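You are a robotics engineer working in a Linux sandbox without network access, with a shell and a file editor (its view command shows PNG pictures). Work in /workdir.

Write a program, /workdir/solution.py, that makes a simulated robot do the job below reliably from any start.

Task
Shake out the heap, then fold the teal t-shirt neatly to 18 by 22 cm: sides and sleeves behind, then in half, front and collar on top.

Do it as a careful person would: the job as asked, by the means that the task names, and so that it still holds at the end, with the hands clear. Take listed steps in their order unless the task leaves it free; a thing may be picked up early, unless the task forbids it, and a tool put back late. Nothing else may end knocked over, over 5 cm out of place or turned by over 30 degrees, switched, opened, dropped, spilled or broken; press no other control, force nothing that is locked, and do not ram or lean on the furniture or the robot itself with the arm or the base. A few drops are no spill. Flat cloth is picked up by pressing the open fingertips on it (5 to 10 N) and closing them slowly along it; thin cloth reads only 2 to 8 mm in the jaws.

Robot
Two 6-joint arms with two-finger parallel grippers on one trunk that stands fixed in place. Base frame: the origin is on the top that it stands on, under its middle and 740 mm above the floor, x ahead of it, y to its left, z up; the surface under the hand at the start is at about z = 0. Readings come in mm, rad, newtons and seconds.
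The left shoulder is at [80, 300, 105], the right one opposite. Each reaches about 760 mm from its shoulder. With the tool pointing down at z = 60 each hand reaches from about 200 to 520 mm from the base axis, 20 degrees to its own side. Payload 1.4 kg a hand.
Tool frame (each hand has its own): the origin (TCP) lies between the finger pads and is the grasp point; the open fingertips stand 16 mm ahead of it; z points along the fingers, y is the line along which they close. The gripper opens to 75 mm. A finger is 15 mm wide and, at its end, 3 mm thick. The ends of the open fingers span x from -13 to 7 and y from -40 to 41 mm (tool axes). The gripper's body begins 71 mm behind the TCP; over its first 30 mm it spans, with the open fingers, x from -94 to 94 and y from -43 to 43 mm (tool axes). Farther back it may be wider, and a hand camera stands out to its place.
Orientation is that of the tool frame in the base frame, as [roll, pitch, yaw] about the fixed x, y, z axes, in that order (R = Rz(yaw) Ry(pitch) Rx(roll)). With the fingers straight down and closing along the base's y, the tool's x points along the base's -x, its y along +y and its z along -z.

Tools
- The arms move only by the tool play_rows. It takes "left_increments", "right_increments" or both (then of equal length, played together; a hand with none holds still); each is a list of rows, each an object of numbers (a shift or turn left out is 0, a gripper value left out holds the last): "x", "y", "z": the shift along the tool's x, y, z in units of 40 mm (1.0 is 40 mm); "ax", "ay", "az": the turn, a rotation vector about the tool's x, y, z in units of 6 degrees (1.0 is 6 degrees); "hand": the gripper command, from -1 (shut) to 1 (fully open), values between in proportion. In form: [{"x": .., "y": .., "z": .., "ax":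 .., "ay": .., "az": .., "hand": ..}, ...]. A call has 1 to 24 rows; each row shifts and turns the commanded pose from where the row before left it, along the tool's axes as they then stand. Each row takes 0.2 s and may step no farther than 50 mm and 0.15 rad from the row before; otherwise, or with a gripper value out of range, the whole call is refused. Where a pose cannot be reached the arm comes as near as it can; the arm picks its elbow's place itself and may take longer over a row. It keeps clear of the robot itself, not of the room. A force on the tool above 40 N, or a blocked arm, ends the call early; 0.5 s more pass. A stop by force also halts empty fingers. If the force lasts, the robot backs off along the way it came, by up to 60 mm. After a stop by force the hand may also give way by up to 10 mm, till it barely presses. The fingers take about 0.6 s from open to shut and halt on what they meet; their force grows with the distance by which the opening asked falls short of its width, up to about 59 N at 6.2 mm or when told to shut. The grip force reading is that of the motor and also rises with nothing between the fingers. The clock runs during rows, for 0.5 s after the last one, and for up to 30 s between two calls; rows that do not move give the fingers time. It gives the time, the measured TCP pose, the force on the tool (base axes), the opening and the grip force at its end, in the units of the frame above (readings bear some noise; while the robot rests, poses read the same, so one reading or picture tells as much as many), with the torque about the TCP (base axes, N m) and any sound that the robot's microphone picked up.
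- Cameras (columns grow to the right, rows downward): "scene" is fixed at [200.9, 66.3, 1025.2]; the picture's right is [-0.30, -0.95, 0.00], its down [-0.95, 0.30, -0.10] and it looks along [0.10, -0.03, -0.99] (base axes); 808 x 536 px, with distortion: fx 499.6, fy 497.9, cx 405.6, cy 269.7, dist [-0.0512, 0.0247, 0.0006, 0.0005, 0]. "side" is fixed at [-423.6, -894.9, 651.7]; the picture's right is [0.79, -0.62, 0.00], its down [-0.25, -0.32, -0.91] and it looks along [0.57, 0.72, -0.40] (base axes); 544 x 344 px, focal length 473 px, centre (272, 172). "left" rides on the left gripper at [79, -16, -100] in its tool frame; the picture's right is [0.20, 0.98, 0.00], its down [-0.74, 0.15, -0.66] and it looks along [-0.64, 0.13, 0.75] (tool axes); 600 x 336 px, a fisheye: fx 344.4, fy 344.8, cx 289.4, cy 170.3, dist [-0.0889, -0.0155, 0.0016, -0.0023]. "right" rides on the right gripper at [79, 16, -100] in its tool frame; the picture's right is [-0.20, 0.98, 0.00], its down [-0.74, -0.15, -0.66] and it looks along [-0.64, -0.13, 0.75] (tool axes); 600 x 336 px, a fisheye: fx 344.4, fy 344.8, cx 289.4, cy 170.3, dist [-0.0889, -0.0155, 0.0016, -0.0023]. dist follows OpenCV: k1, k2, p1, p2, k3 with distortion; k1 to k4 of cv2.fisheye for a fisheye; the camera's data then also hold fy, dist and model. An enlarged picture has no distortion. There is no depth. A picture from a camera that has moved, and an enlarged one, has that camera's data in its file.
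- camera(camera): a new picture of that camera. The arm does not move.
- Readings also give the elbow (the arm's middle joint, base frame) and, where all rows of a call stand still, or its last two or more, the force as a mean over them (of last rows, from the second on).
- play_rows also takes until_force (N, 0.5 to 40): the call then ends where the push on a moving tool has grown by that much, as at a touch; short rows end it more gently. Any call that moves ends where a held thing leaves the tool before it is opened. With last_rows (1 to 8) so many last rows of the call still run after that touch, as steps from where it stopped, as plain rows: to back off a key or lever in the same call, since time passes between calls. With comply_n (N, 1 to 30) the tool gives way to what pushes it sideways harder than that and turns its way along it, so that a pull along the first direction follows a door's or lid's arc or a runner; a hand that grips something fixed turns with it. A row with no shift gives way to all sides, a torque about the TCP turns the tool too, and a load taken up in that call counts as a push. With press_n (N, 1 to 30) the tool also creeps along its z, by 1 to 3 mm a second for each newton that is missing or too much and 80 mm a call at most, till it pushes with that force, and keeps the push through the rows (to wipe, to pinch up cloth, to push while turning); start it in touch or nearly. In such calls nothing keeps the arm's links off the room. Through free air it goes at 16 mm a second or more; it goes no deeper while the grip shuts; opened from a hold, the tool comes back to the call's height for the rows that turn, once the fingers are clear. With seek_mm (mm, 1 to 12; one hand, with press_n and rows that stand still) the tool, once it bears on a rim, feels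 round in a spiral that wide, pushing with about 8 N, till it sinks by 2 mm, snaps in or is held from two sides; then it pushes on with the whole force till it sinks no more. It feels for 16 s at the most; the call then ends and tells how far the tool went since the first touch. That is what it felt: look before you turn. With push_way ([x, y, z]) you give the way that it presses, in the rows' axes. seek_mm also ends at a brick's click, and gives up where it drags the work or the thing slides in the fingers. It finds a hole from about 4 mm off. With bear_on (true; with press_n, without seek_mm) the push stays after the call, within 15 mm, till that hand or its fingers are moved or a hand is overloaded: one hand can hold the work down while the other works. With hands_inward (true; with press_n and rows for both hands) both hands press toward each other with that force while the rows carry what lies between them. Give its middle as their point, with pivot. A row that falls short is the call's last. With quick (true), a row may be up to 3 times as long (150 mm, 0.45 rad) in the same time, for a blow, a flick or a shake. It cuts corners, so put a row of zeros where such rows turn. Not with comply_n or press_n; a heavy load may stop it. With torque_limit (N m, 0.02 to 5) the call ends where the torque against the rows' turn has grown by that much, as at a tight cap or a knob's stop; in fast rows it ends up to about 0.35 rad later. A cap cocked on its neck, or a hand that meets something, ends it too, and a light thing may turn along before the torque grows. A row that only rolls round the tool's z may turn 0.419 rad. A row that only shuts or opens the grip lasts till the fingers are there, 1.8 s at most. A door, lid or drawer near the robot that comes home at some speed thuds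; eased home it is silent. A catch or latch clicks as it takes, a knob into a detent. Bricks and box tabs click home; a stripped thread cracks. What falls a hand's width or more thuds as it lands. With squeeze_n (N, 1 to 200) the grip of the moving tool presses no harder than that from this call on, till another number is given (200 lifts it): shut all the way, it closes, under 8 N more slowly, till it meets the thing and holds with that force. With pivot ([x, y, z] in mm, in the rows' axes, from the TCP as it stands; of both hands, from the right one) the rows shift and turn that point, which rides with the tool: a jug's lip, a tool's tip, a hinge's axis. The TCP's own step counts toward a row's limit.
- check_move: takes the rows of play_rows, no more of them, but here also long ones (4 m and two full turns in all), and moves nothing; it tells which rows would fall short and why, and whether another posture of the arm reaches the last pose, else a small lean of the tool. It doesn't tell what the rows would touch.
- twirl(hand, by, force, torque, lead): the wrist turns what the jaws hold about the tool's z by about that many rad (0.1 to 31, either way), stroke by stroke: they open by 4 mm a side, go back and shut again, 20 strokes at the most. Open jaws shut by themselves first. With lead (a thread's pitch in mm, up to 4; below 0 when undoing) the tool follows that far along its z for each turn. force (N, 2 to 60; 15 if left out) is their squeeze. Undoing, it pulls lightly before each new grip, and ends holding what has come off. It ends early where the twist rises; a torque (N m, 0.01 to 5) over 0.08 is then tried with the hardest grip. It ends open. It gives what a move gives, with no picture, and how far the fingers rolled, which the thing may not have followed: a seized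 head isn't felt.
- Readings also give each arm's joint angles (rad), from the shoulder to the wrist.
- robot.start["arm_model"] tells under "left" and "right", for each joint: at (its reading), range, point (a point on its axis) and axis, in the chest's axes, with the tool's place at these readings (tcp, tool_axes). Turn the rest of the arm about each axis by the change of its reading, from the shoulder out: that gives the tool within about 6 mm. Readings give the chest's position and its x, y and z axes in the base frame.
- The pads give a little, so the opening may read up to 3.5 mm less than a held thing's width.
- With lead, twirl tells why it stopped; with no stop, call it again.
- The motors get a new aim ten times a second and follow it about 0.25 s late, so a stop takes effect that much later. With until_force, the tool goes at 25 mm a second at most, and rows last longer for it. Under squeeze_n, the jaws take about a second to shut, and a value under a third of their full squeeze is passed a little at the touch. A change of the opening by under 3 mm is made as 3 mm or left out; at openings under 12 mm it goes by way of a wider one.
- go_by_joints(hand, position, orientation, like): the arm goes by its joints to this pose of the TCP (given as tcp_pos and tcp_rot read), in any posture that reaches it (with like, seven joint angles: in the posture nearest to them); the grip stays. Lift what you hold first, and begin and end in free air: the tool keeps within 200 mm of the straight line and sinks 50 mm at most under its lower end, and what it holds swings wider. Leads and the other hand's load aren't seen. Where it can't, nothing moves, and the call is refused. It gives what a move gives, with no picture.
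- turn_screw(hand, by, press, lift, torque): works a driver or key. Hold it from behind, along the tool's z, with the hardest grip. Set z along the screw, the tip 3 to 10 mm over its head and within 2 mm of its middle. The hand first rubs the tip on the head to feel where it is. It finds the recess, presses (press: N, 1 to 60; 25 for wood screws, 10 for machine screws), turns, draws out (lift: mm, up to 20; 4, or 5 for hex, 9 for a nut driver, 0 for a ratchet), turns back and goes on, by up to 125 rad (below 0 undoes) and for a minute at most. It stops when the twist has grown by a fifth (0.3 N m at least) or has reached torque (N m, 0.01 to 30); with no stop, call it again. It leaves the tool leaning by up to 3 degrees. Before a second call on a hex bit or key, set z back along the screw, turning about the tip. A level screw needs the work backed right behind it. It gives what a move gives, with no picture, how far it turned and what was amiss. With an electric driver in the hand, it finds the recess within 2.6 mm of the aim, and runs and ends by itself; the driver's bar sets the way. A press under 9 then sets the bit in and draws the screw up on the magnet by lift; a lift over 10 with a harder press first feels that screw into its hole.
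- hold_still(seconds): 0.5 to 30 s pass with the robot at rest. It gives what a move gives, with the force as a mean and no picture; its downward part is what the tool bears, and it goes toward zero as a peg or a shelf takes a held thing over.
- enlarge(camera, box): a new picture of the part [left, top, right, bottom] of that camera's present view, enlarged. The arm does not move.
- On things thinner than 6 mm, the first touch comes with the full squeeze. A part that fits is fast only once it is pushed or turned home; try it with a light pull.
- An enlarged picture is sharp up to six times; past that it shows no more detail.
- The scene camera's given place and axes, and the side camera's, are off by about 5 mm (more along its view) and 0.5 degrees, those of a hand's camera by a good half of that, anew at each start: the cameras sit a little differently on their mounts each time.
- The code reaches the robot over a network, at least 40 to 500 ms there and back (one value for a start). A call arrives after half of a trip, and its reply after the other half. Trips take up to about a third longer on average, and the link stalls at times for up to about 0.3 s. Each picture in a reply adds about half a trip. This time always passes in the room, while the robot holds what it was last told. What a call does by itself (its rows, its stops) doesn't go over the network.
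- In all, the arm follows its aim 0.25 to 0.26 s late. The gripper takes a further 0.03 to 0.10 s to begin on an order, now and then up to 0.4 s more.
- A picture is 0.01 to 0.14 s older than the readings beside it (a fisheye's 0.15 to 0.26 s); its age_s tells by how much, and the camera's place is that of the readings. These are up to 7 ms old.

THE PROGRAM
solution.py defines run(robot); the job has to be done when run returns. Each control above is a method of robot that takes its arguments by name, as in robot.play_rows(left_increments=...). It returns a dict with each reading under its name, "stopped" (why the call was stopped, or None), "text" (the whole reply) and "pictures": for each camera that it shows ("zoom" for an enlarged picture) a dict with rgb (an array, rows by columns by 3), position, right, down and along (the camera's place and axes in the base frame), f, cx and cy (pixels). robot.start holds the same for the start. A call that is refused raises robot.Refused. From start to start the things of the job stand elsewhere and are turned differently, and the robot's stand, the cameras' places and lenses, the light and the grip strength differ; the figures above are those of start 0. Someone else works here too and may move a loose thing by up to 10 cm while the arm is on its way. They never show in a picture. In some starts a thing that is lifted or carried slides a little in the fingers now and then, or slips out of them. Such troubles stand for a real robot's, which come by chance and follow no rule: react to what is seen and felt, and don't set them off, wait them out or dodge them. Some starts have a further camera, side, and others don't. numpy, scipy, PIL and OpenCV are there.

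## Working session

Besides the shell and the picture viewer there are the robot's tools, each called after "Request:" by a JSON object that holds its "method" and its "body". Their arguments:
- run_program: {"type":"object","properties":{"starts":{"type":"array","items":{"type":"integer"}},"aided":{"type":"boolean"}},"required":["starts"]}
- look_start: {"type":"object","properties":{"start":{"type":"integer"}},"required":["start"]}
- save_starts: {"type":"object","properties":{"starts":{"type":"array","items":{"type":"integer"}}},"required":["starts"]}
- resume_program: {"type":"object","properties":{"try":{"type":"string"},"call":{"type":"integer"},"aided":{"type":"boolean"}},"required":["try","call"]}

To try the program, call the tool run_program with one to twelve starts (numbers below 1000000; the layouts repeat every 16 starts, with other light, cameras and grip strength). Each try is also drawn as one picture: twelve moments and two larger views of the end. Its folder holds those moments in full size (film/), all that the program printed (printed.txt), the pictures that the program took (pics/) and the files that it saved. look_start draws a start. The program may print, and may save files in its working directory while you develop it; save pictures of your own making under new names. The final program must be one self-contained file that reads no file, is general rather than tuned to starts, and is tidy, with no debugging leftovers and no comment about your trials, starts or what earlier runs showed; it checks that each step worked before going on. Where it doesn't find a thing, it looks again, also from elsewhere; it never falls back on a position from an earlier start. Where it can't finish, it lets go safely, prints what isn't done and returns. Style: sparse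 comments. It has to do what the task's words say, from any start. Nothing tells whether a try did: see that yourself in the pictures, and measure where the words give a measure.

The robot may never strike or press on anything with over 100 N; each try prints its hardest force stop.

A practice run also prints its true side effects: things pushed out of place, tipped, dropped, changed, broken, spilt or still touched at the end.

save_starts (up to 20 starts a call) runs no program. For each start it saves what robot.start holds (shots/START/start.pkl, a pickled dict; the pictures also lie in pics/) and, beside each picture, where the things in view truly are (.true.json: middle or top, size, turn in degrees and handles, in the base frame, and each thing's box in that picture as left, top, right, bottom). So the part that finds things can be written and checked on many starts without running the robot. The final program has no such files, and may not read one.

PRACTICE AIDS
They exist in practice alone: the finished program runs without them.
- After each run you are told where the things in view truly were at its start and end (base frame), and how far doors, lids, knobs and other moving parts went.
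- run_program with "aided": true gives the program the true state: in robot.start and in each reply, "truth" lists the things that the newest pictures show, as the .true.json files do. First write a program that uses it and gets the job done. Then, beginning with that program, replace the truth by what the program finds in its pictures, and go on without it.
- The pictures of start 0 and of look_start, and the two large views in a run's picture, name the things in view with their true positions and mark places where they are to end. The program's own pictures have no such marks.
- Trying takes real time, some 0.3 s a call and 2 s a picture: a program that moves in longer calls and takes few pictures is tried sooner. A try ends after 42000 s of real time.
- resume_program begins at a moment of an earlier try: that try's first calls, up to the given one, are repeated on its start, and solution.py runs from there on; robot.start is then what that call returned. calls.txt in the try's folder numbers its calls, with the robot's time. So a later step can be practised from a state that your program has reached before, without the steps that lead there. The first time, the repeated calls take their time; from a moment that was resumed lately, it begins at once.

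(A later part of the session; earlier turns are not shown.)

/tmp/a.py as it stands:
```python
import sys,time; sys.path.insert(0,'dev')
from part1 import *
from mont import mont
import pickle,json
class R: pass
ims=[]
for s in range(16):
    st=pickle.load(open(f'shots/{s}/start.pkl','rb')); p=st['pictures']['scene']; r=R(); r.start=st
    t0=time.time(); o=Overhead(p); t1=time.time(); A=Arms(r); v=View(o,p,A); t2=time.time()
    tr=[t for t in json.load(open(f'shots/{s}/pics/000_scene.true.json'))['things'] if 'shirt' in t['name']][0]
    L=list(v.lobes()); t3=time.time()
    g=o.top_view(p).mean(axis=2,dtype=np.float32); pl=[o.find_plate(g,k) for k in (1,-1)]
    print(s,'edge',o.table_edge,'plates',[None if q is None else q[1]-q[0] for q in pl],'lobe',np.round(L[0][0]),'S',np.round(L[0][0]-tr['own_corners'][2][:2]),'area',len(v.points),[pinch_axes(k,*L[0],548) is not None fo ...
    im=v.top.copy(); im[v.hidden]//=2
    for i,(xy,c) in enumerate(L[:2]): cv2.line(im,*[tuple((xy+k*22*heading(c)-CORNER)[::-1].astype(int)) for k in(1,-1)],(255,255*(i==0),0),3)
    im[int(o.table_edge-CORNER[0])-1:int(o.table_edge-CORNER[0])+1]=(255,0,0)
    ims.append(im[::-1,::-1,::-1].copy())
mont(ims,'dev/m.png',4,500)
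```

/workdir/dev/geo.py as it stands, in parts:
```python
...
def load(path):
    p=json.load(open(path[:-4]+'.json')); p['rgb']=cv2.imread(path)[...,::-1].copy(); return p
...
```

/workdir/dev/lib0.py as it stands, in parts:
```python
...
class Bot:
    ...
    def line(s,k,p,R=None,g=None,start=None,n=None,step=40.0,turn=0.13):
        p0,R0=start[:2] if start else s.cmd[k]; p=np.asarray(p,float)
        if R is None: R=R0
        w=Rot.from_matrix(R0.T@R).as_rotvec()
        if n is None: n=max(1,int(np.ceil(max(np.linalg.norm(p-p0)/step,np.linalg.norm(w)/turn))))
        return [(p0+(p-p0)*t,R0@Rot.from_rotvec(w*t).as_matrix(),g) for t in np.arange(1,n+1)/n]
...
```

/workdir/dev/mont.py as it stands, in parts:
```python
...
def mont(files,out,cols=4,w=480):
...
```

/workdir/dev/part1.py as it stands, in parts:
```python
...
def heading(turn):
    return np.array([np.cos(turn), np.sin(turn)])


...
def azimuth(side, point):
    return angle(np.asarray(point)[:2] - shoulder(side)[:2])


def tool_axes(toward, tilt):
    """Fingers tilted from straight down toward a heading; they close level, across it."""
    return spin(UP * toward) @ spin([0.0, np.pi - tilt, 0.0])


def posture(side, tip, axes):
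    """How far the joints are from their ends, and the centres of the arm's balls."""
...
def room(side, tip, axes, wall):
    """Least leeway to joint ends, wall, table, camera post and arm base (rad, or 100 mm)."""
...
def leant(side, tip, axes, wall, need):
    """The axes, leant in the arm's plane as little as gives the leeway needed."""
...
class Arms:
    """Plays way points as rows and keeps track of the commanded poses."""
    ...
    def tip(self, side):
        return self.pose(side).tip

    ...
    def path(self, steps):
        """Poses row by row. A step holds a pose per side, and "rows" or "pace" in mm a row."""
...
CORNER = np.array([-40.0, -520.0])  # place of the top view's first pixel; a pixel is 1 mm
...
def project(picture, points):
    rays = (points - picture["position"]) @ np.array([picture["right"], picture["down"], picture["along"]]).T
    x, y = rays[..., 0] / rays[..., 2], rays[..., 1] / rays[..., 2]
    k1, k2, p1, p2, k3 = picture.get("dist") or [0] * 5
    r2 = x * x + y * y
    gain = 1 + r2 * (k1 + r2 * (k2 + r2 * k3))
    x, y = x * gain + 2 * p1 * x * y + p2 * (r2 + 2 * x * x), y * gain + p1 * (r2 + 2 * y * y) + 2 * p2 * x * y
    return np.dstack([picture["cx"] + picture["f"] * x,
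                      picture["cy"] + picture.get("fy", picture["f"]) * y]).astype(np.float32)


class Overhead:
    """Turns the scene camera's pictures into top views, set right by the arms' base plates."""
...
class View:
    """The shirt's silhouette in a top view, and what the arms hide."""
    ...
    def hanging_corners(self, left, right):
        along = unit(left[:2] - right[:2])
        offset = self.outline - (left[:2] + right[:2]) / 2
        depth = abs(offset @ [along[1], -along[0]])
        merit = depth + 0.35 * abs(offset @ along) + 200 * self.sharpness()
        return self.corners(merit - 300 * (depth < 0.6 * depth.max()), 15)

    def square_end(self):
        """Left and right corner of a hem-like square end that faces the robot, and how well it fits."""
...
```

```bash
cd /workdir; cat dev/lib2.py; cat dev/mont.py; sed -i 's/picture.get("dist") or \[0\] \* 5/picture.get("dist", np.zeros(5))/' dev/part1.py; python3 /tmp/a.py
```

```text
import os, pickle, time
import numpy as np, cv2
from scipy.spatial.transform import Rotation as Rot
from lib0 import ik, orient, azimuth, base, unit, SIDES, SGN
from lib1 import XR,YR,S,OTHER,TIP,to_xy,to_rc,teal,biggest,ang,start_no
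from geo import project, ortho
WALL=[548.0]
BODY=np.array([[94,0,-85],[30,43,-85],[30,-43,-85],[-94,43,-85],[-94,-43,-85],[79,0,-110]],float)
def margin(side,p,R):
    m,q,pt=ik(side,p,R); pts=BODY@R.T+p
    motor=pt['W']-pt['x0']*80
    front=max(pts[:,0].max()+10,motor[0]+32,p[0]+25)
    low=pts[:,2]<170
    m=min(m,(WALL[0]-front)/100,(pts[:,2].min()-25)/100+0.1,pt['E'][0]/100+1.7)
    if low.any():
        m=min(m,(np.hypot(*pts[low,:2].T).min()-62)/100+0.08,(np.hypot(*(pts[low,:2]-base(side)[:2]).T).min()-85)/100+0.08)
    return m,q
def lean(side,p,R,need=0.07):
    """R leant in the arm's plane as little as makes the pose reachable"""
    a=azimuth(side,p); n=np.array([np.sin(a),-np.cos(a),0]); best=None
    for t in sorted(np.arange(-0.8,2.2,0.04),key=abs):
        Q=Rot.from_rotvec(n*t).as_matrix()@R; m=margin(side,p,Q)[0]
        if m>=need: return Q
        if best is None or m>best[0]+0.004: best=(m,Q)
    return best[1]
def down_pose(side,xy,close,free=0.5):
    best=None
    for dc in np.linspace(-free,free,5):
      for az in (close+dc-np.pi/2,close+dc+np.pi/2):
        for t in np.radians([0,7,14,21,28,34,-7,-14,-21,-28,-34]):
            R=orient(az,t); p=np.array([*xy,0.])-R@TIP
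            m,q=margin(side,p,R); m=min(m,ik(side,p+[0,0,50],R)[0])
            cost=abs(t)+0.15*abs(q[5])+1.5*abs(dc)+20*max(0,0.1-m)
            if best is None or cost<best[0]: best=(cost,R,m)
    return best[1],best[2],best[0]
class Bot:
    n=0
    def __init__(s,robot):
        s.r=robot; s.last=robot.start; s.cmd={}; s.t0=time.time(); s.truth=None; s.f=open('log.txt','w')
        if 'left_tcp_pos' not in s.last: s.last=robot.hold_still(seconds=0.5)
        for k in SIDES: s.sync(k)
    def log(s,*a): print(*a,file=s.f,flush=True)
    def pos(s,k): return np.array(s.last[k+'_tcp_pos'])
    def rot(s,k): return Rot.from_euler('xyz',s.last[k+'_tcp_rot']).as_matrix()
    def sync(s,k): s.cmd[k]=(s.pos(k),s.rot(k))
    def gap(s,k): return s.last[k+'_opening']
    def play(s,paths,tag='',**kw):
        n=max(len(v) for v in paths.values())
        for i in range(0,n,24):
            args={}; big=False
            for k,path in paths.items():
                rows=[]; p,R=s.cmd[k]
                for j in range(i,min(i+24,n)):
                    p2,R2,g=path[min(j,len(path)-1)]
                    d=R.T@(p2-p); w=Rot.from_matrix(R.T@R2).as_rotvec()
                    d*=min(1,148/(np.linalg.norm(d)+1e-9)); w*=min(1,0.44/(np.linalg.norm(w)+1e-9))
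                    big|=np.linalg.norm(d)>49.5 or np.linalg.norm(w)>0.148
                    row=dict(zip(('x','y','z','ax','ay','az'),map(float,np.round(np.r_[d/40,w/np.radians(6)],5))))
                    if g is not None: row['hand']=float(g)
                    rows.append(row); p,R=p+R@d,R@Rot.from_rotvec(w).as_matrix()
                s.cmd[k]=(p,R); args[k+'_increments']=rows
            s.last=r=s.r.play_rows(**args,**kw,**({'quick':True} if big else {}))
            odd=[l for l in r['text'].split('\n') if not l.startswith(('left_','right_','chest','clock','stops so')) and 'joints allow' not in l]
            if odd: s.log('   !',odd)
            for k in SIDES:
                if r['stopped'] or (k in paths and 'press_n' in kw) or any(l.startswith(k+' hand out') for l in odd): s.sync(k)
            if r['stopped']: break
        s.say(f'{tag}({n})'); return r
    def route(s,way,step=70.0,turn=0.22):
        """way: list of {side:(p,R,grip)} with an optional 'n' (rows) or 'step'"""
        sides=[k for k in SIDES if any(k in w for w in way)]; out={k:[] for k in sides}; cur={k:s.cmd[k] for k in sides}
        for w in way:
            seg={}
            for k in sides:
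                p,R,g=w.get(k,(*cur[k],None)); seg[k]=(np.asarray(p,float)-cur[k][0],Rot.from_matrix(cur[k][1].T@R).as_rotvec(),g)
            n=w.get('n') or max(1,int(np.ceil(max(max(np.linalg.norm(d)/w.get('step',step),np.linalg.norm(v)/turn) for d,v,g in seg.values()))))
            for k,(d,v,g) in seg.items():
                p0,R0=cur[k]
                for t in np.arange(1,n+1)/n:
                    p=p0+d*t; R=R0@Rot.from_rotvec(v*t).as_matrix()
                    out[k].append((p,R if t==1 or not d.any() else lean(k,p,R,0.02),g))
                cur[k]=out[k][-1][:2]
        return out
    def go(s,*way,tag='',step=70.0,**kw): return s.play(s.route(way,step),tag,**kw)
    def air(s,k,p,g=None,tilt=0.0,roll=0.0):
        p=np.array(p,float); return (p,lean(k,p,orient(azimuth(k,p),tilt,roll),0.1),g)
    def park(s,k,g=None): return s.air(k,[290,410*SGN[k],180],g)
    def say(s,tag=''):
        r=s.last
        s.log(f"[{r['clock']:.1f}|{time.time()-s.t0:.0f}] {tag}",' | '.join(f"{k[0]} {np.round(s.pos(k)).astype(int)} e{np.round(s.pos(k)-s.cmd[k][0]).astype(int)} F{np.round(r[k+'_force']).astype(int)} o{r[k+'_opening']} f{r[k+'_finger_force']:.0f}" for k in SIDES))
    def look(s,tag,z=8,zoom=False,extra=()):
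        r=s.r.camera(camera='scene'); p=r['pictures']['scene']
        for t in r.get('truth') or []:
            if 'shirt' in t['name']: s.truth=t
        rec={'scene':p,'truth':s.truth,'read':{k:v for k,v in s.last.items() if k!='pictures'}}
        o=ortho(p,XR,YR,S,z); m=biggest(teal(o))
        if zoom and m.any():
            pts=to_xy(np.argwhere(m)[::50]); uv=project(p,np.c_[pts,np.full(len(pts),z)])
            lo=np.maximum(uv.min(0)-8,0); hi=np.minimum(uv.max(0)+8,[808,536])
            rec['zoom']=s.r.enlarge(camera='scene',box=[int(v) for v in (*lo,*hi)])['pictures']['zoom']
        for c in extra:
            if c in s.r.start['pictures']: rec[c]=s.r.camera(camera=c)['pictures'][c]
        s.n+=1; name=f'v{s.n:02d}_{tag}'
        pickle.dump(rec,open(name+'.pkl','wb'))
        im=ortho(rec.get('zoom',p),XR,YR,S,z); im=np.where(im.sum(2,keepdims=True)>0,im,o).astype(np.uint8)
        if s.truth:
            t=s.truth; s.log('   ',name,'area',m.sum(),'open',t['lies_open'],'top',t['top_z'],np.array(t['own_corners']+[t['neck']]).astype(int).tolist())
            for i,q in enumerate(t['own_corners']+[t['neck']]):
                c=np.array(p['position']); q=np.array(q); q=c+(q-c)*(z-c[2])/(q[2]-c[2])
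                r_,c_=to_rc(q[:2]).astype(int); cv2.circle(im,(c_,r_),5,(255,0,0),1); cv2.putText(im,'HHSSN'[i],(c_+5,r_),0,0.7,(255,0,0),2)
        s.im=im; s.name=name; cv2.imwrite(name+'.jpg',im[...,::-1])
        return m
    def mark(s,xy,close=None,w=50):
        c=to_rc(xy)[::-1]; d=np.array([-np.sin(close),-np.cos(close)])*w/2
        cv2.line(s.im,tuple((c-d).astype(int)),tuple((c+d).astype(int)),(255,255,0),3); cv2.imwrite(s.name+'.jpg',s.im[...,::-1])
    def pinch(s,targets,width=50,press=5,hover=90,style=0,before=()):
        g=width/37.5-1; w1={};w2={'step':50};w3={'n':2}
        for k,(xy,c) in targets.items():
            R,m,_=down_pose(k,xy,c); p=np.array([*xy,0])-R@TIP
            if m<0.03: s.log('poor pose',k,xy,m)
            s.mark(xy,ang(R[:,1]),width)
            w1[k]=(p+[0,0,hover],lean(k,p+[0,0,hover],R,0.03),g); w2[k]=(p+[0,0,22],R,None); w3[k]=(p+[0,0,-press],R,None)
        paths=s.route([*before,w1,w2,w3])
        if style==0:
            s.play(paths,'pressed'); s.play({k:[(*s.cmd[k],-1.0)] for k in targets},'shut')
        elif style==1:
            s.play(paths,'pressed'); s.play({k:[(s.cmd[k][0]+[0,0,0.6*(i+1)],s.cmd[k][1],v) for i,v in enumerate([*np.linspace(g,-1,5)[1:],-1])] for k in targets},'shut')
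        else:
            for k in paths: p,R,_=paths[k][-1]; paths[k]+=[(p+[0,0,0.6*i],R,None if i<1 else -1.0) for i in range(5)]
            s.play(paths,'press+shut')
def inward(m,tip,r=45):
    pts=to_xy(np.argwhere(m)); return unit(pts[np.hypot(*(pts-tip).T)<r].mean(0)-tip)
def outline(m):
    return max(cv2.findContours(m.astype(np.uint8),cv2.RETR_EXTERNAL,cv2.CHAIN_APPROX_NONE)[0],key=len)[:,0,::-1]
def lobe_of(m):
    c=outline(m); v=cv2.GaussianBlur(m.astype(np.float32),(0,0),35)[c[:,0],c[:,1]]
    tip=to_xy(c[np.argmin(v)]); return tip,inward(m,tip)
def tail_of(m,hand):
    c=outline(m); pts=to_xy(c); d=np.hypot(*(pts-hand).T)
    d-=150*cv2.GaussianBlur(m.astype(np.float32),(0,0),15)[c[:,0],c[:,1]]
    d[(pts[:,1]-hand[1])*np.sign(hand[1])>0]=-1e3
    tip=pts[np.argmax(d)]; return tip,inward(m,tip)
def hanging_corner(m,A,B):
    c=outline(m); pts=to_xy(c); u=unit(B-A); n=np.array([-u[1],u[0]]); d=np.abs((pts-A)@n); t=(pts-(A+B)/2)@u
    v=d+0.35*np.abs(t)-200*cv2.GaussianBlur(m.astype(np.float32),(0,0),15)[c[:,0],c[:,1]]
    v[d<0.6*d.max()]=-1e3
    i=np.argmax(v); return pts[i],inward(m,pts[i]),t[i]
import sys,cv2,numpy as np,os
def mont(files,out,cols=4,w=480):
    ims=[]
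    for f in files:
        im=cv2.imread(f) if isinstance(f,str) else f
        s=w/im.shape[1]; im=cv2.resize(im,(w,int(im.shape[0]*s)),interpolation=cv2.INTER_AREA if s<1 else cv2.INTER_CUBIC)
        if isinstance(f,str): cv2.putText(im,f.replace('runs/','').replace('/workdir/','').replace('pics/','')[:-4],(4,14),0,0.45,(0,0,255),1)
        ims.append(im)
    rows=[]
    for i in range(0,len(ims),cols):
        r=ims[i:i+cols]; h=max(x.shape[0] for x in r)
        r=[np.pad(x,((0,h-x.shape[0]),(0,0),(0,0))) for x in r]; r+=[r[0]*0]*(cols-len(r)); rows.append(np.hstack(r))
    cv2.imwrite(out,np.vstack(rows))
if __name__=='__main__': mont(sys.argv[4:],sys.argv[1],int(sys.argv[2]),int(sys.argv[3]))
0 edge 545.0 plates [0j, 0j] lobe [191. -20.] S [10. -2.] area 25834 [True, True] t 0.42 0.03 0.18
1 edge 595.0 plates [0j, 0j] lobe [ 236. -240.] S [15. -3.] area 24417 [True, True] t 0.21 0.03 0.18
2 edge 399.0 plates [0j, 0j] lobe [145.   8.] S [-13.   1.] area 26371 [True, True] t 0.16 0.03 0.18
3 edge 547.0 plates [(1+0j), (-1+0j)] lobe [179. -11.] S [14.  2.] area 25823 [True, True] t 0.14 0.03 0.19
4 edge 595.0 plates [0j, 0j] lobe [261. -40.] S [14.  1.] area 26862 [True, True] t 0.14 0.03 0.20
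5 edge 547.0 plates [0j, 0j] lobe [106. -17.] S [10.  6.] area 25438 [True, True] t 0.30 0.03 0.22
6 edge 590.0 plates [0j, 0j] lobe [263. -53.] S [9. 6.] area 25353 [True, True] t 0.14 0.03 0.19
7 edge 589.0 plates [0j, None] lobe [272. -51.] S [12.  5.] area 25587 [True, True] t 0.13 0.04 0.34
8 edge 596.0 plates [0j, 0j] lobe [206. -41.] S [12.  6.] area 26889 [True, True] t 0.18 0.03 0.19
9 edge 591.0 plates [0j, 0j] lobe [ 246. -159.] S [11. -0.] area 26834 [True, True] t 0.15 0.03 0.32
10 edge 547.0 plates [0j, 0j] lobe [215. -55.] S [18. -2.] area 27535 [True, True] t 0.27 0.05 0.28
11 edge 547.0 plates [None, 0j] lobe [193.  -8.] S [14.  5.] area 26791 [True, True] t 0.17 0.03 0.27
12 edge 591.0 plates [0j, 0j] lobe [312. -93.] S [14.  1.] area 26587 [True, True] t 0.15 0.03 0.18
13 edge 591.0 plates [0j, 0j] lobe [258. -40.] S [10. -0.] area 25967 [True, True] t 0.19 0.03 0.18
14 edge 592.0 plates [(1+0j), (-1+0j)] lobe [305. -83.] S [15. -2.] area 26674 [True, True] t 0.14 0.03 0.18
15 edge 590.0 plates [None, 0j] lobe [ 250. -153.] S [15.  1.] area 28923 [True, True] t 0.14 0.03 0.19
```

View /workdir/dev/m.png

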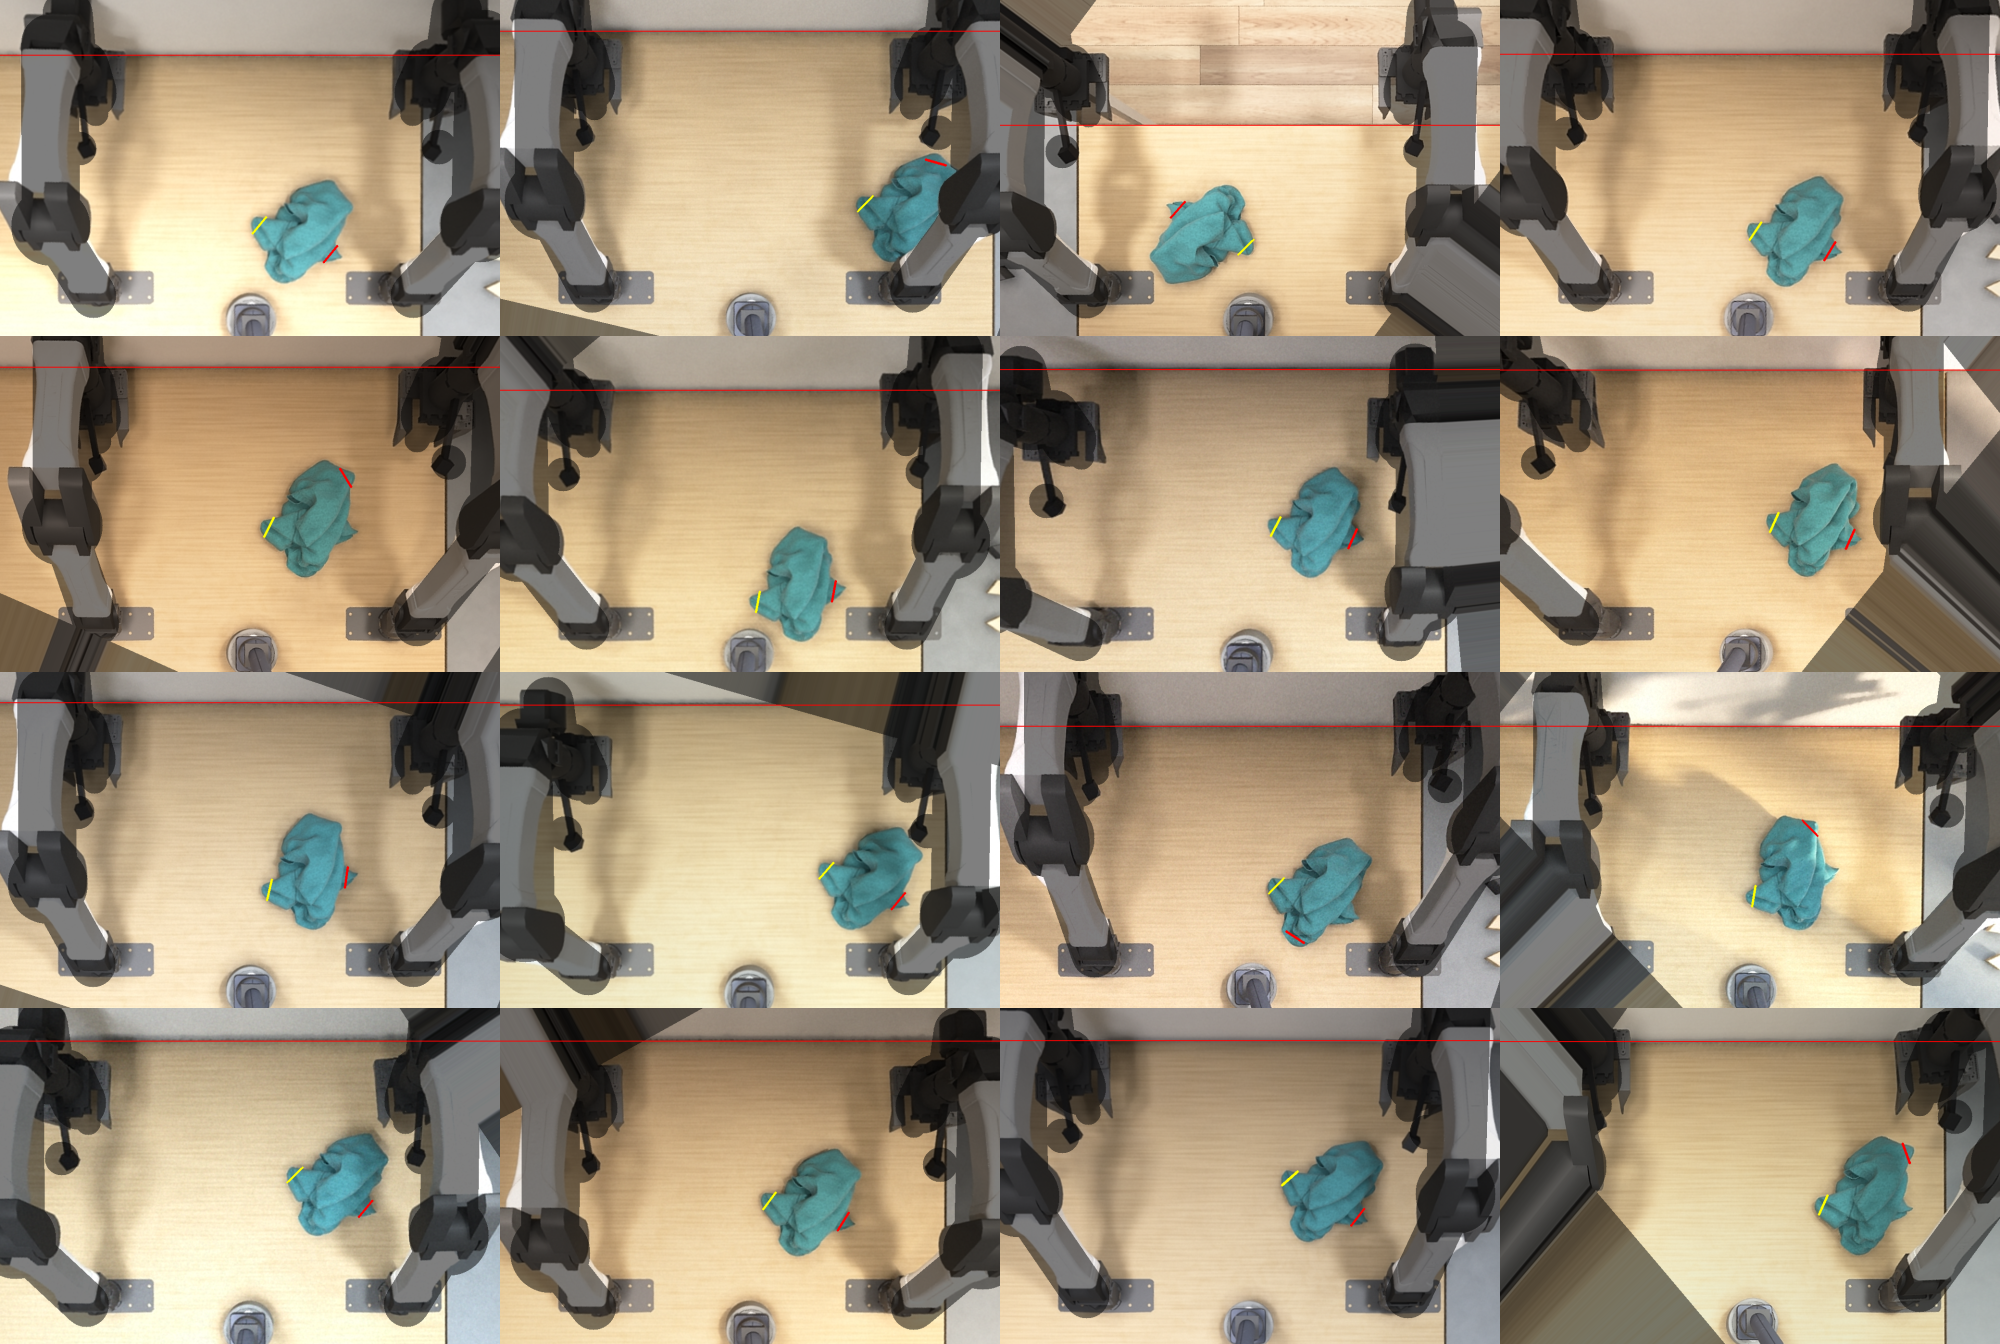

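```bash
cd /workdir; ls runs/007_start0/*.pkl runs/007_start14/*.pkl; cat > /tmp/b.py <<'E'
import sys,time,glob; sys.path.insert(0,'dev')
from part1 import *
from mont import mont
import pickle,json
class R: pass
ims=[]
def px(p): return tuple((np.asarray(p)[:2]-CORNER)[::-1].astype(int))
for s in (0,2,4,6,9,14):
    st=pickle.load(open(f'shots/{s}/start.pkl','rb')); o=Overhead(st['pictures']['scene'])
    for f in sorted(glob.glob(f'runs/007_start{s}/v*lay*.pkl')+glob.glob(f'runs/007_start{s}/v*open*.pkl')):
        d=pickle.load(open(f,'rb')); r=R(); r.start=d['read']; A=Arms(r); v=View(o,d['scene'],A)
        if not len(v.points): continue
        t0=time.time(); c,fit=v.square_end(); t1=time.time()
        im=v.top.copy(); im[v.hidden]//=2
        for k in c: cv2.circle(im,px(c[k]),9,(255,0,0),3)
        xy,cl=next(v.hanging_corners(A.tip('left'),A.tip('right'))); cv2.line(im,px(xy+22*heading(cl)),px(xy-22*heading(cl)),(255,255,0),4)
        for q in d['truth']['own_corners'][:2]: cv2.circle(im,px(q),5,(0,0,255),-1)
        im=im[::-1,::-1,::-1].copy(); cv2.putText(im,f"{s} {f.split('/')[-1][:-4]} fit {fit:.2f} open {d['truth']['lies_open']} A{len(v.points)//1000} pr {v.print_area}",(10,35),0,1.1,(0,0,255),3)
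        ims.append(im)
print(t1-t0)
mont(ims,'dev/m.png',4,500)
E
python3 /tmp/b.py
```

```text
runs/007_start0/v01_heap.pkl
runs/007_start0/v02_drag0.pkl
runs/007_start0/v03_lay0.pkl
runs/007_start0/v04_lay1.pkl
runs/007_start0/v05_open.pkl
runs/007_start0/v06_laid.pkl
runs/007_start0/v07_flat.pkl
runs/007_start14/v01_heap.pkl
runs/007_start14/v02_drag0.pkl
runs/007_start14/v03_drag1.pkl
runs/007_start14/v04_lay0.pkl
runs/007_start14/v05_lay1.pkl
runs/007_start14/v06_lay2.pkl
runs/007_start14/v07_open.pkl
runs/007_start14/v08_laid.pkl
runs/007_start14/v09_flat.pkl
0.322812557220459
```

View /workdir/dev/m.png

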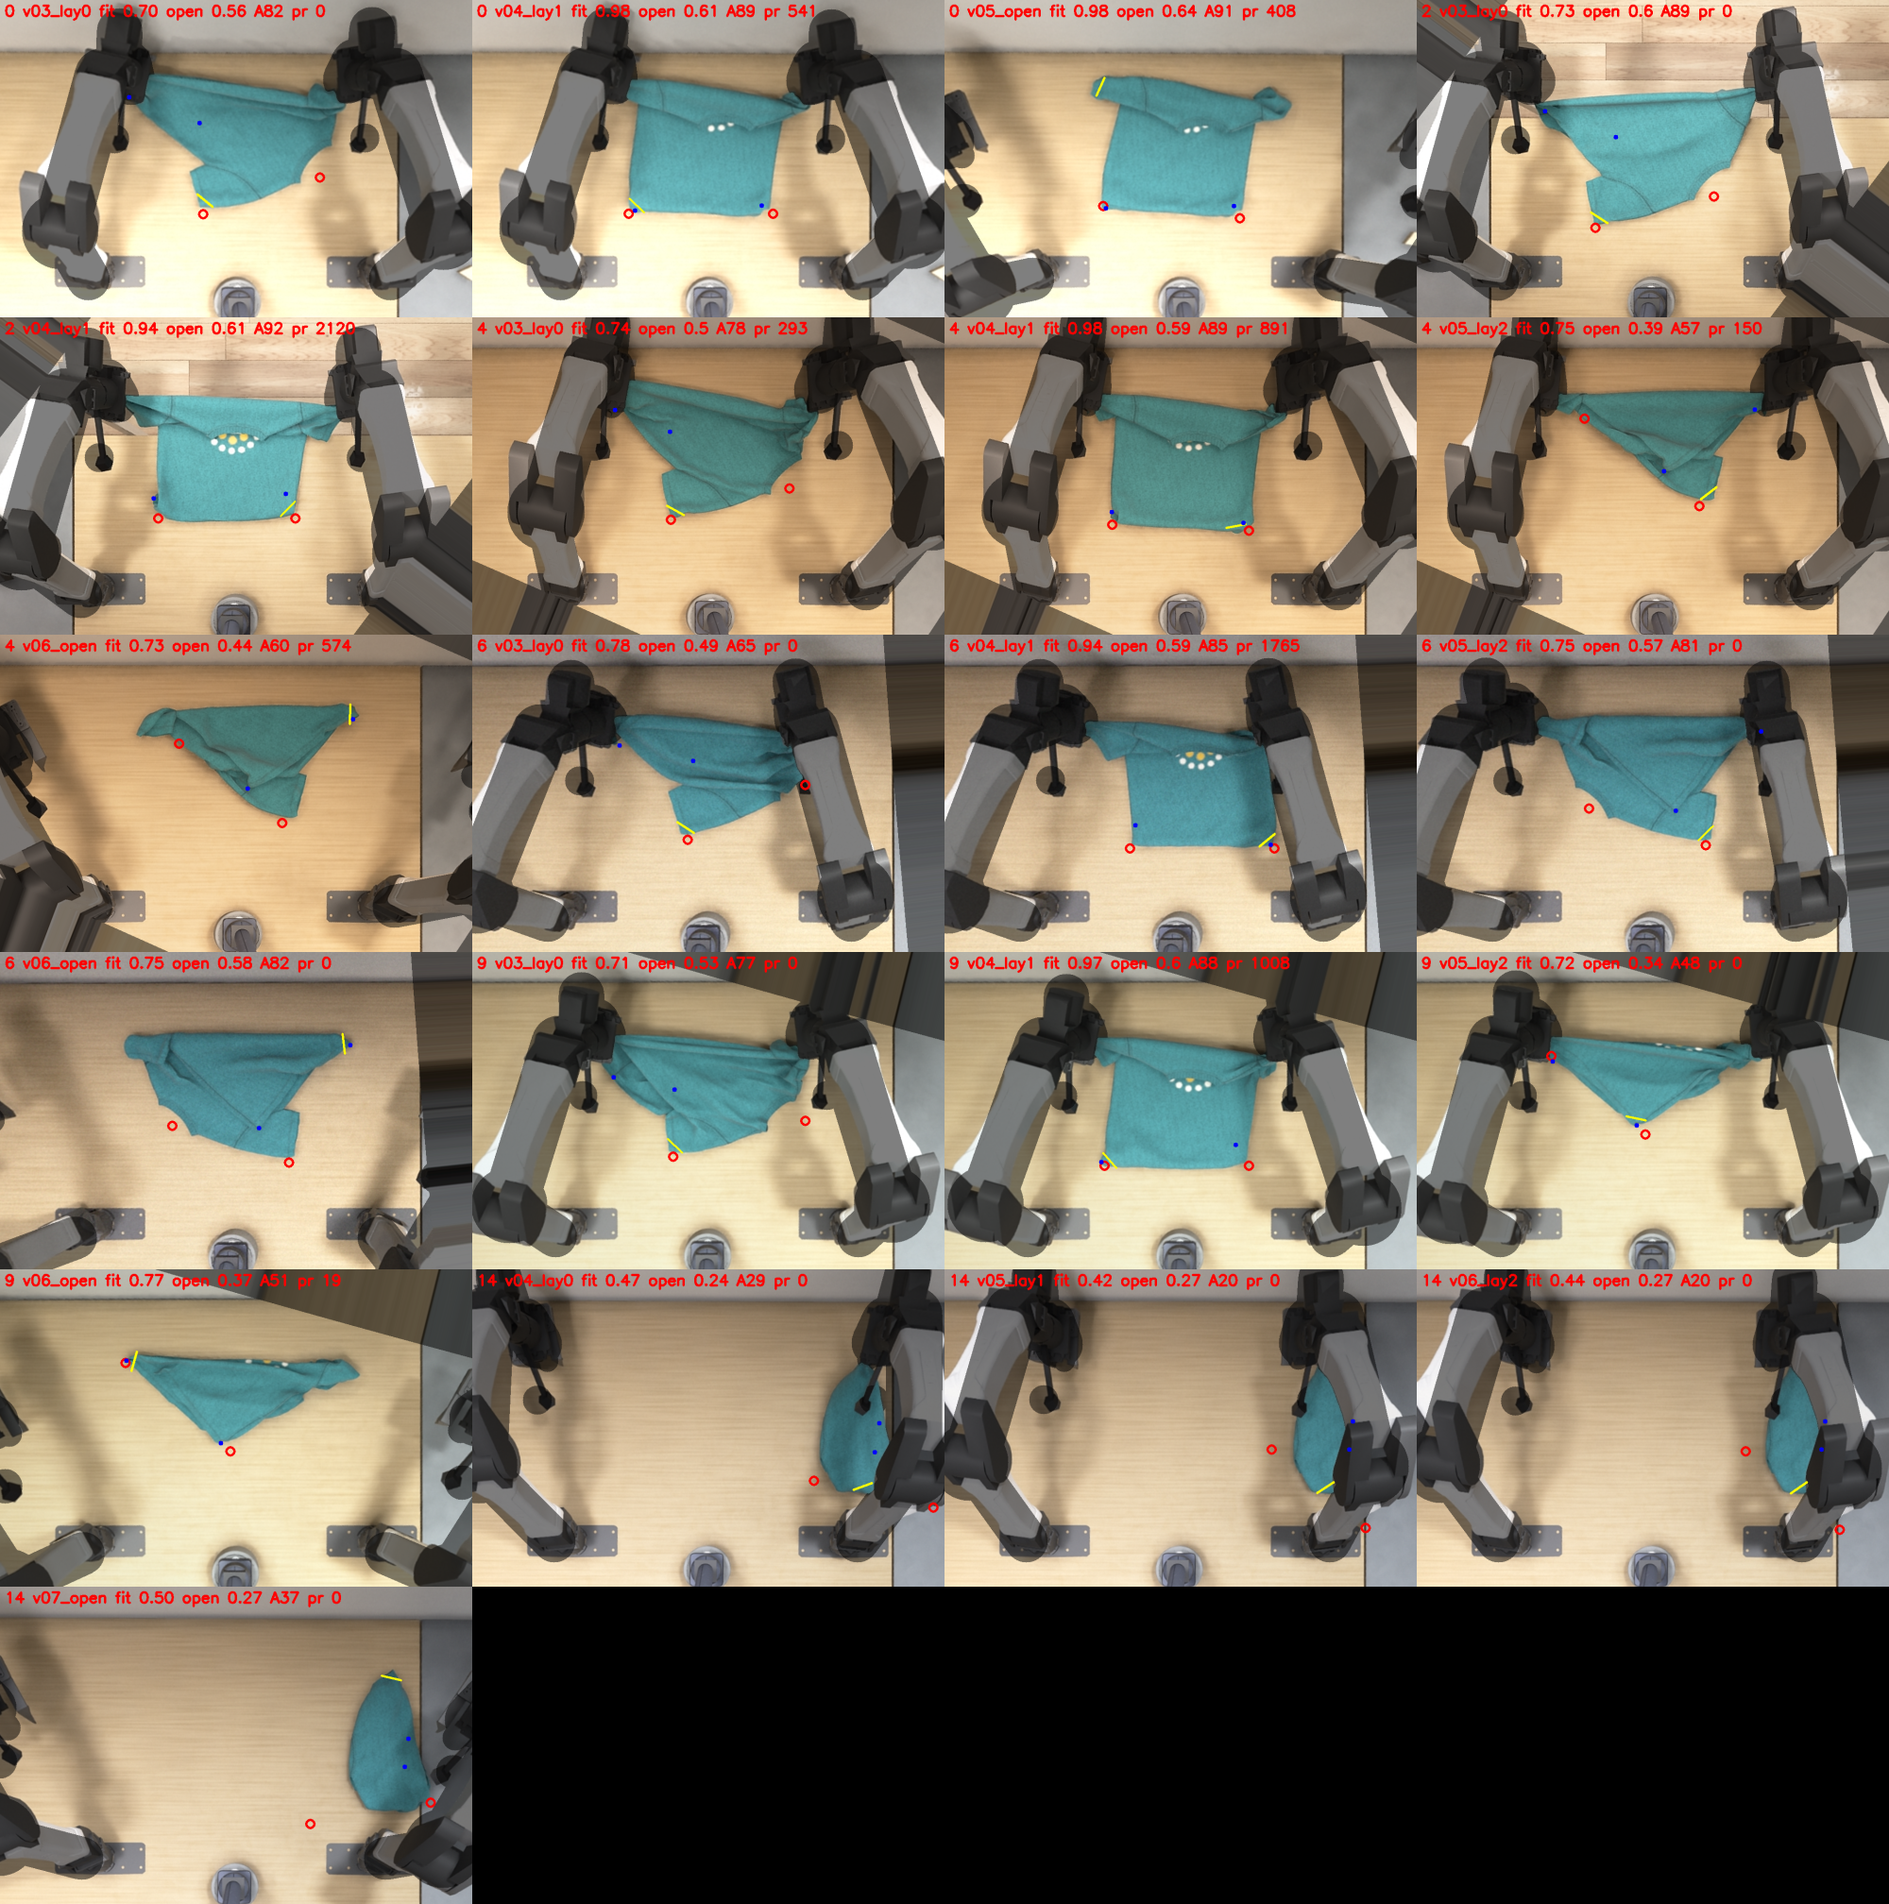

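```bash
cd /workdir; python3 dev/mont.py dev/m.png 2 900 runs/007_start0/v06_laid.jpg runs/007_start0/v07_flat.jpg; tail -22 runs/007_start0/log.txt | cut -c1-220; python3 - <<'E'
import sys,pickle; sys.path.insert(0,'dev')
from part1 import *
print(pickle.load(open('runs/007_start0/v07_flat.pkl','rb'))['truth'])
for z in (470,440,400,330):
  for x in (80,110,140,170):
    tip=np.array([x,138.,z]); a=leant('left',tip,tool_axes(azimuth('left',tip),0),548,0.1); s,b,_=posture('left',tip,a)
    print(z,x,'room %.2f'%room('left',tip,a,548),'tilt %.0f'%np.degrees(np.arccos(-a[2,2])),'elbow',b[-1].round(),'joint',b[-2].round())
E
```

```text
[45.2|1149] stretch(1) l [332 206 427] e[  2 -11  -3] F[ 1 -4  2] o3.2 f59 | r [ 332 -208  430] e[2 9 0] F[0 4 0] o3.8 f59
tension 217.49070689468988 -3.7 20.1
[49.9|1258] lay(17) l [439 199  58] e[-1 -8 -2] F[ 2 -2  0] o3.2 f59 | r [ 438 -201   58] e[-2  7 -2] F[3 2 1] o3.8 f59
    v04_lay1 area 87654 open 0.61 top 64.0 [[195, 161, 5], [206, -118, 2], [433, -197, 39], [441, 199, 31], [390, -37, 10]]
[52.4|1343] let go(1) l [440 204  58] e[ 0 -3 -2] F[1 0 0] o44.5 f0 | r [ 438 -205   57] e[-2  3 -3] F[3 1 1] o45.0 f0
[54.4|1385] park(6) l [294 411 179] e[ 4  1 -1] F[ 0 -1  0] o74.5 f0 | r [ 293 -411  180] e[ 3 -1  0] F[ 0  0 -1] o75.0 f0
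    v05_open area 90356 open 0.64 top 41.0 [[200, 164, 2], [205, -118, 2], [443, -217, 1], [443, 186, 4], [382, -48, 6]]
[58.7|1414] pressed(11) l [215 153  18] e[ 1 -2  7] F[1 0 8] o39.5 f0 | r [ 215 -103   20] e[0 1 9] F[ 0 -1  9] o39.8 f0
[61.1|1498] shut(1) l [213 150  18] e[-1 -4  6] F[ 0 -1  7] o3.4 f59 | r [ 215 -102   20] e[0 2 9] F[ 1 -1  9] o3.7 f59
[63.9|1594] hem up(9) l [329 116 470] e[ -1  -4 -10] F[ 1  0 -3] o3.2 f59 | r [ 330 -122  472] e[ 0 -2 -8] F[2 2 2] o3.2 f59
tension 120 -0.9 2.2
[65.0|1634] stretch(1) l [330 125 474] e[ 0 -7 -6] F[-1  0  0] o3.2 f59 | r [ 327 -131  476] e[-3  1 -4] F[0 2 2] o3.2 f58
tension 132 -1.0 8.1
[66.0|1672] stretch(1) l [326 135 480] e[-4 -9  0] F[-2 -1 -6] o3.2 f60 | r [ 327 -137  478] e[-3  7 -2] F[ 0  2 -5] o3.2 f59
tension 144 -1.1 15.8
[67.3|1707] stretch(1) l [329 140 479] e[ -1 -16  -1] F[ 0 -3 -3] o3.4 f59 | r [ 329 -142  477] e[-1 14 -3] F[ 0  4 -4] o3.2 f59
tension 156 -3.2 29.5
[73.0|1908] lay(21) l [469 132  31] e[ -1 -10  -4] F[ 5 -2 -1] o3.0 f59 | r [ 468 -130   31] e[-2 11 -4] F[4 4 1] o2.9 f59
    v06_laid area 100805 open 0.72 top 40.0 [[458, 141, 6], [455, -135, 8], [264, -196, 1], [242, 191, 1], [139, -2, 2]]
[75.1|1968] let go(1) l [470 136  30] e[-1 -5 -5] F[ 1  0 -1] o45.1 f0 | r [ 470 -135   32] e[ 0  6 -3] F[2 1 0] o44.8 f0
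[77.4|2000] park(7) l [291 410 175] e[ 1 -1 -5] F[-1 -1 -1] o75.0 f0 | r [ 289 -409  176] e[-1  1 -4] F[ 1  0 -1] o74.6 f0
    v07_flat area 105847 open 0.73 top 35.0 [[457, 142, 13], [454, -133, 8], [264, -196, 1], [241, 191, 1], [139, -2, 2]]
{'name': 'teal t-shirt', 'centre': [339.0, 0.0, 7.0], 'corners': [[169.0, -104.0, 9.0], [473.0, -154.0, 13.0], [506.0, 143.0, 9.0], [237.0, 204.0, 7.0]], 'top_z': 35.0, 'own_corners': [[457.0, 142.0, 13.0], [454.0, -133.0, 8.0], [264.0, -196.0, 1.0], [241.0, 191.0, 1.0]], 'lies_open': 0.73, 'neck': [139.0, -2.0, 2.0]}
470 80 room 0.08 tilt 73 elbow [ 46. 411. 334.] joint [ 51. 370. 583.]
470 110 room 0.17 tilt 76 elbow [ 24. 417. 327.] joint [ 40. 366. 573.]
470 140 room 0.13 tilt 73 elbow [ 13. 396. 336.] joint [ 36. 348. 583.]
470 170 room 0.17 tilt 73 elbow [  2. 385. 339.] joint [ 39. 331. 583.]
440 80 room 0.15 tilt 71 elbow [ 44. 433. 319.] joint [ 52. 365. 562.]
440 110 room 0.10 tilt 69 elbow [ 24. 416. 328.] joint [ 44. 352. 571.]
440 140 room 0.13 tilt 69 elbow [  8. 406. 330.] joint [ 41. 339. 571.]
440 170 room 0.11 tilt 66 elbow [  4. 383. 340.] joint [ 47. 319. 580.]
400 80 room 0.13 tilt 64 elbow [ 43. 441. 314.] joint [ 54. 349. 549.]
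400 110 room 0.15 tilt 64 elbow [ 19. 433. 315.] joint [ 47. 341. 549.]
400 140 room 0.12 tilt 62 elbow [  4. 413. 325.] joint [ 48. 323. 557.]
400 170 room 0.10 tilt 60 elbow [ -1. 390. 335.] joint [ 57. 304. 565.]
330 80 room 0.12 tilt 53 elbow [ 41. 451. 305.] joint [ 58. 316. 518.]
330 110 room 0.14 tilt 53 elbow [ 16. 442. 308.] joint [ 57. 309. 518.]
330 140 room 0.13 tilt 50 elbow [ -0. 422. 318.] joint [ 64. 292. 525.]
330 170 room 0.12 tilt 48 elbow [ -7. 398. 330.] joint [ 78. 273. 532.]
```

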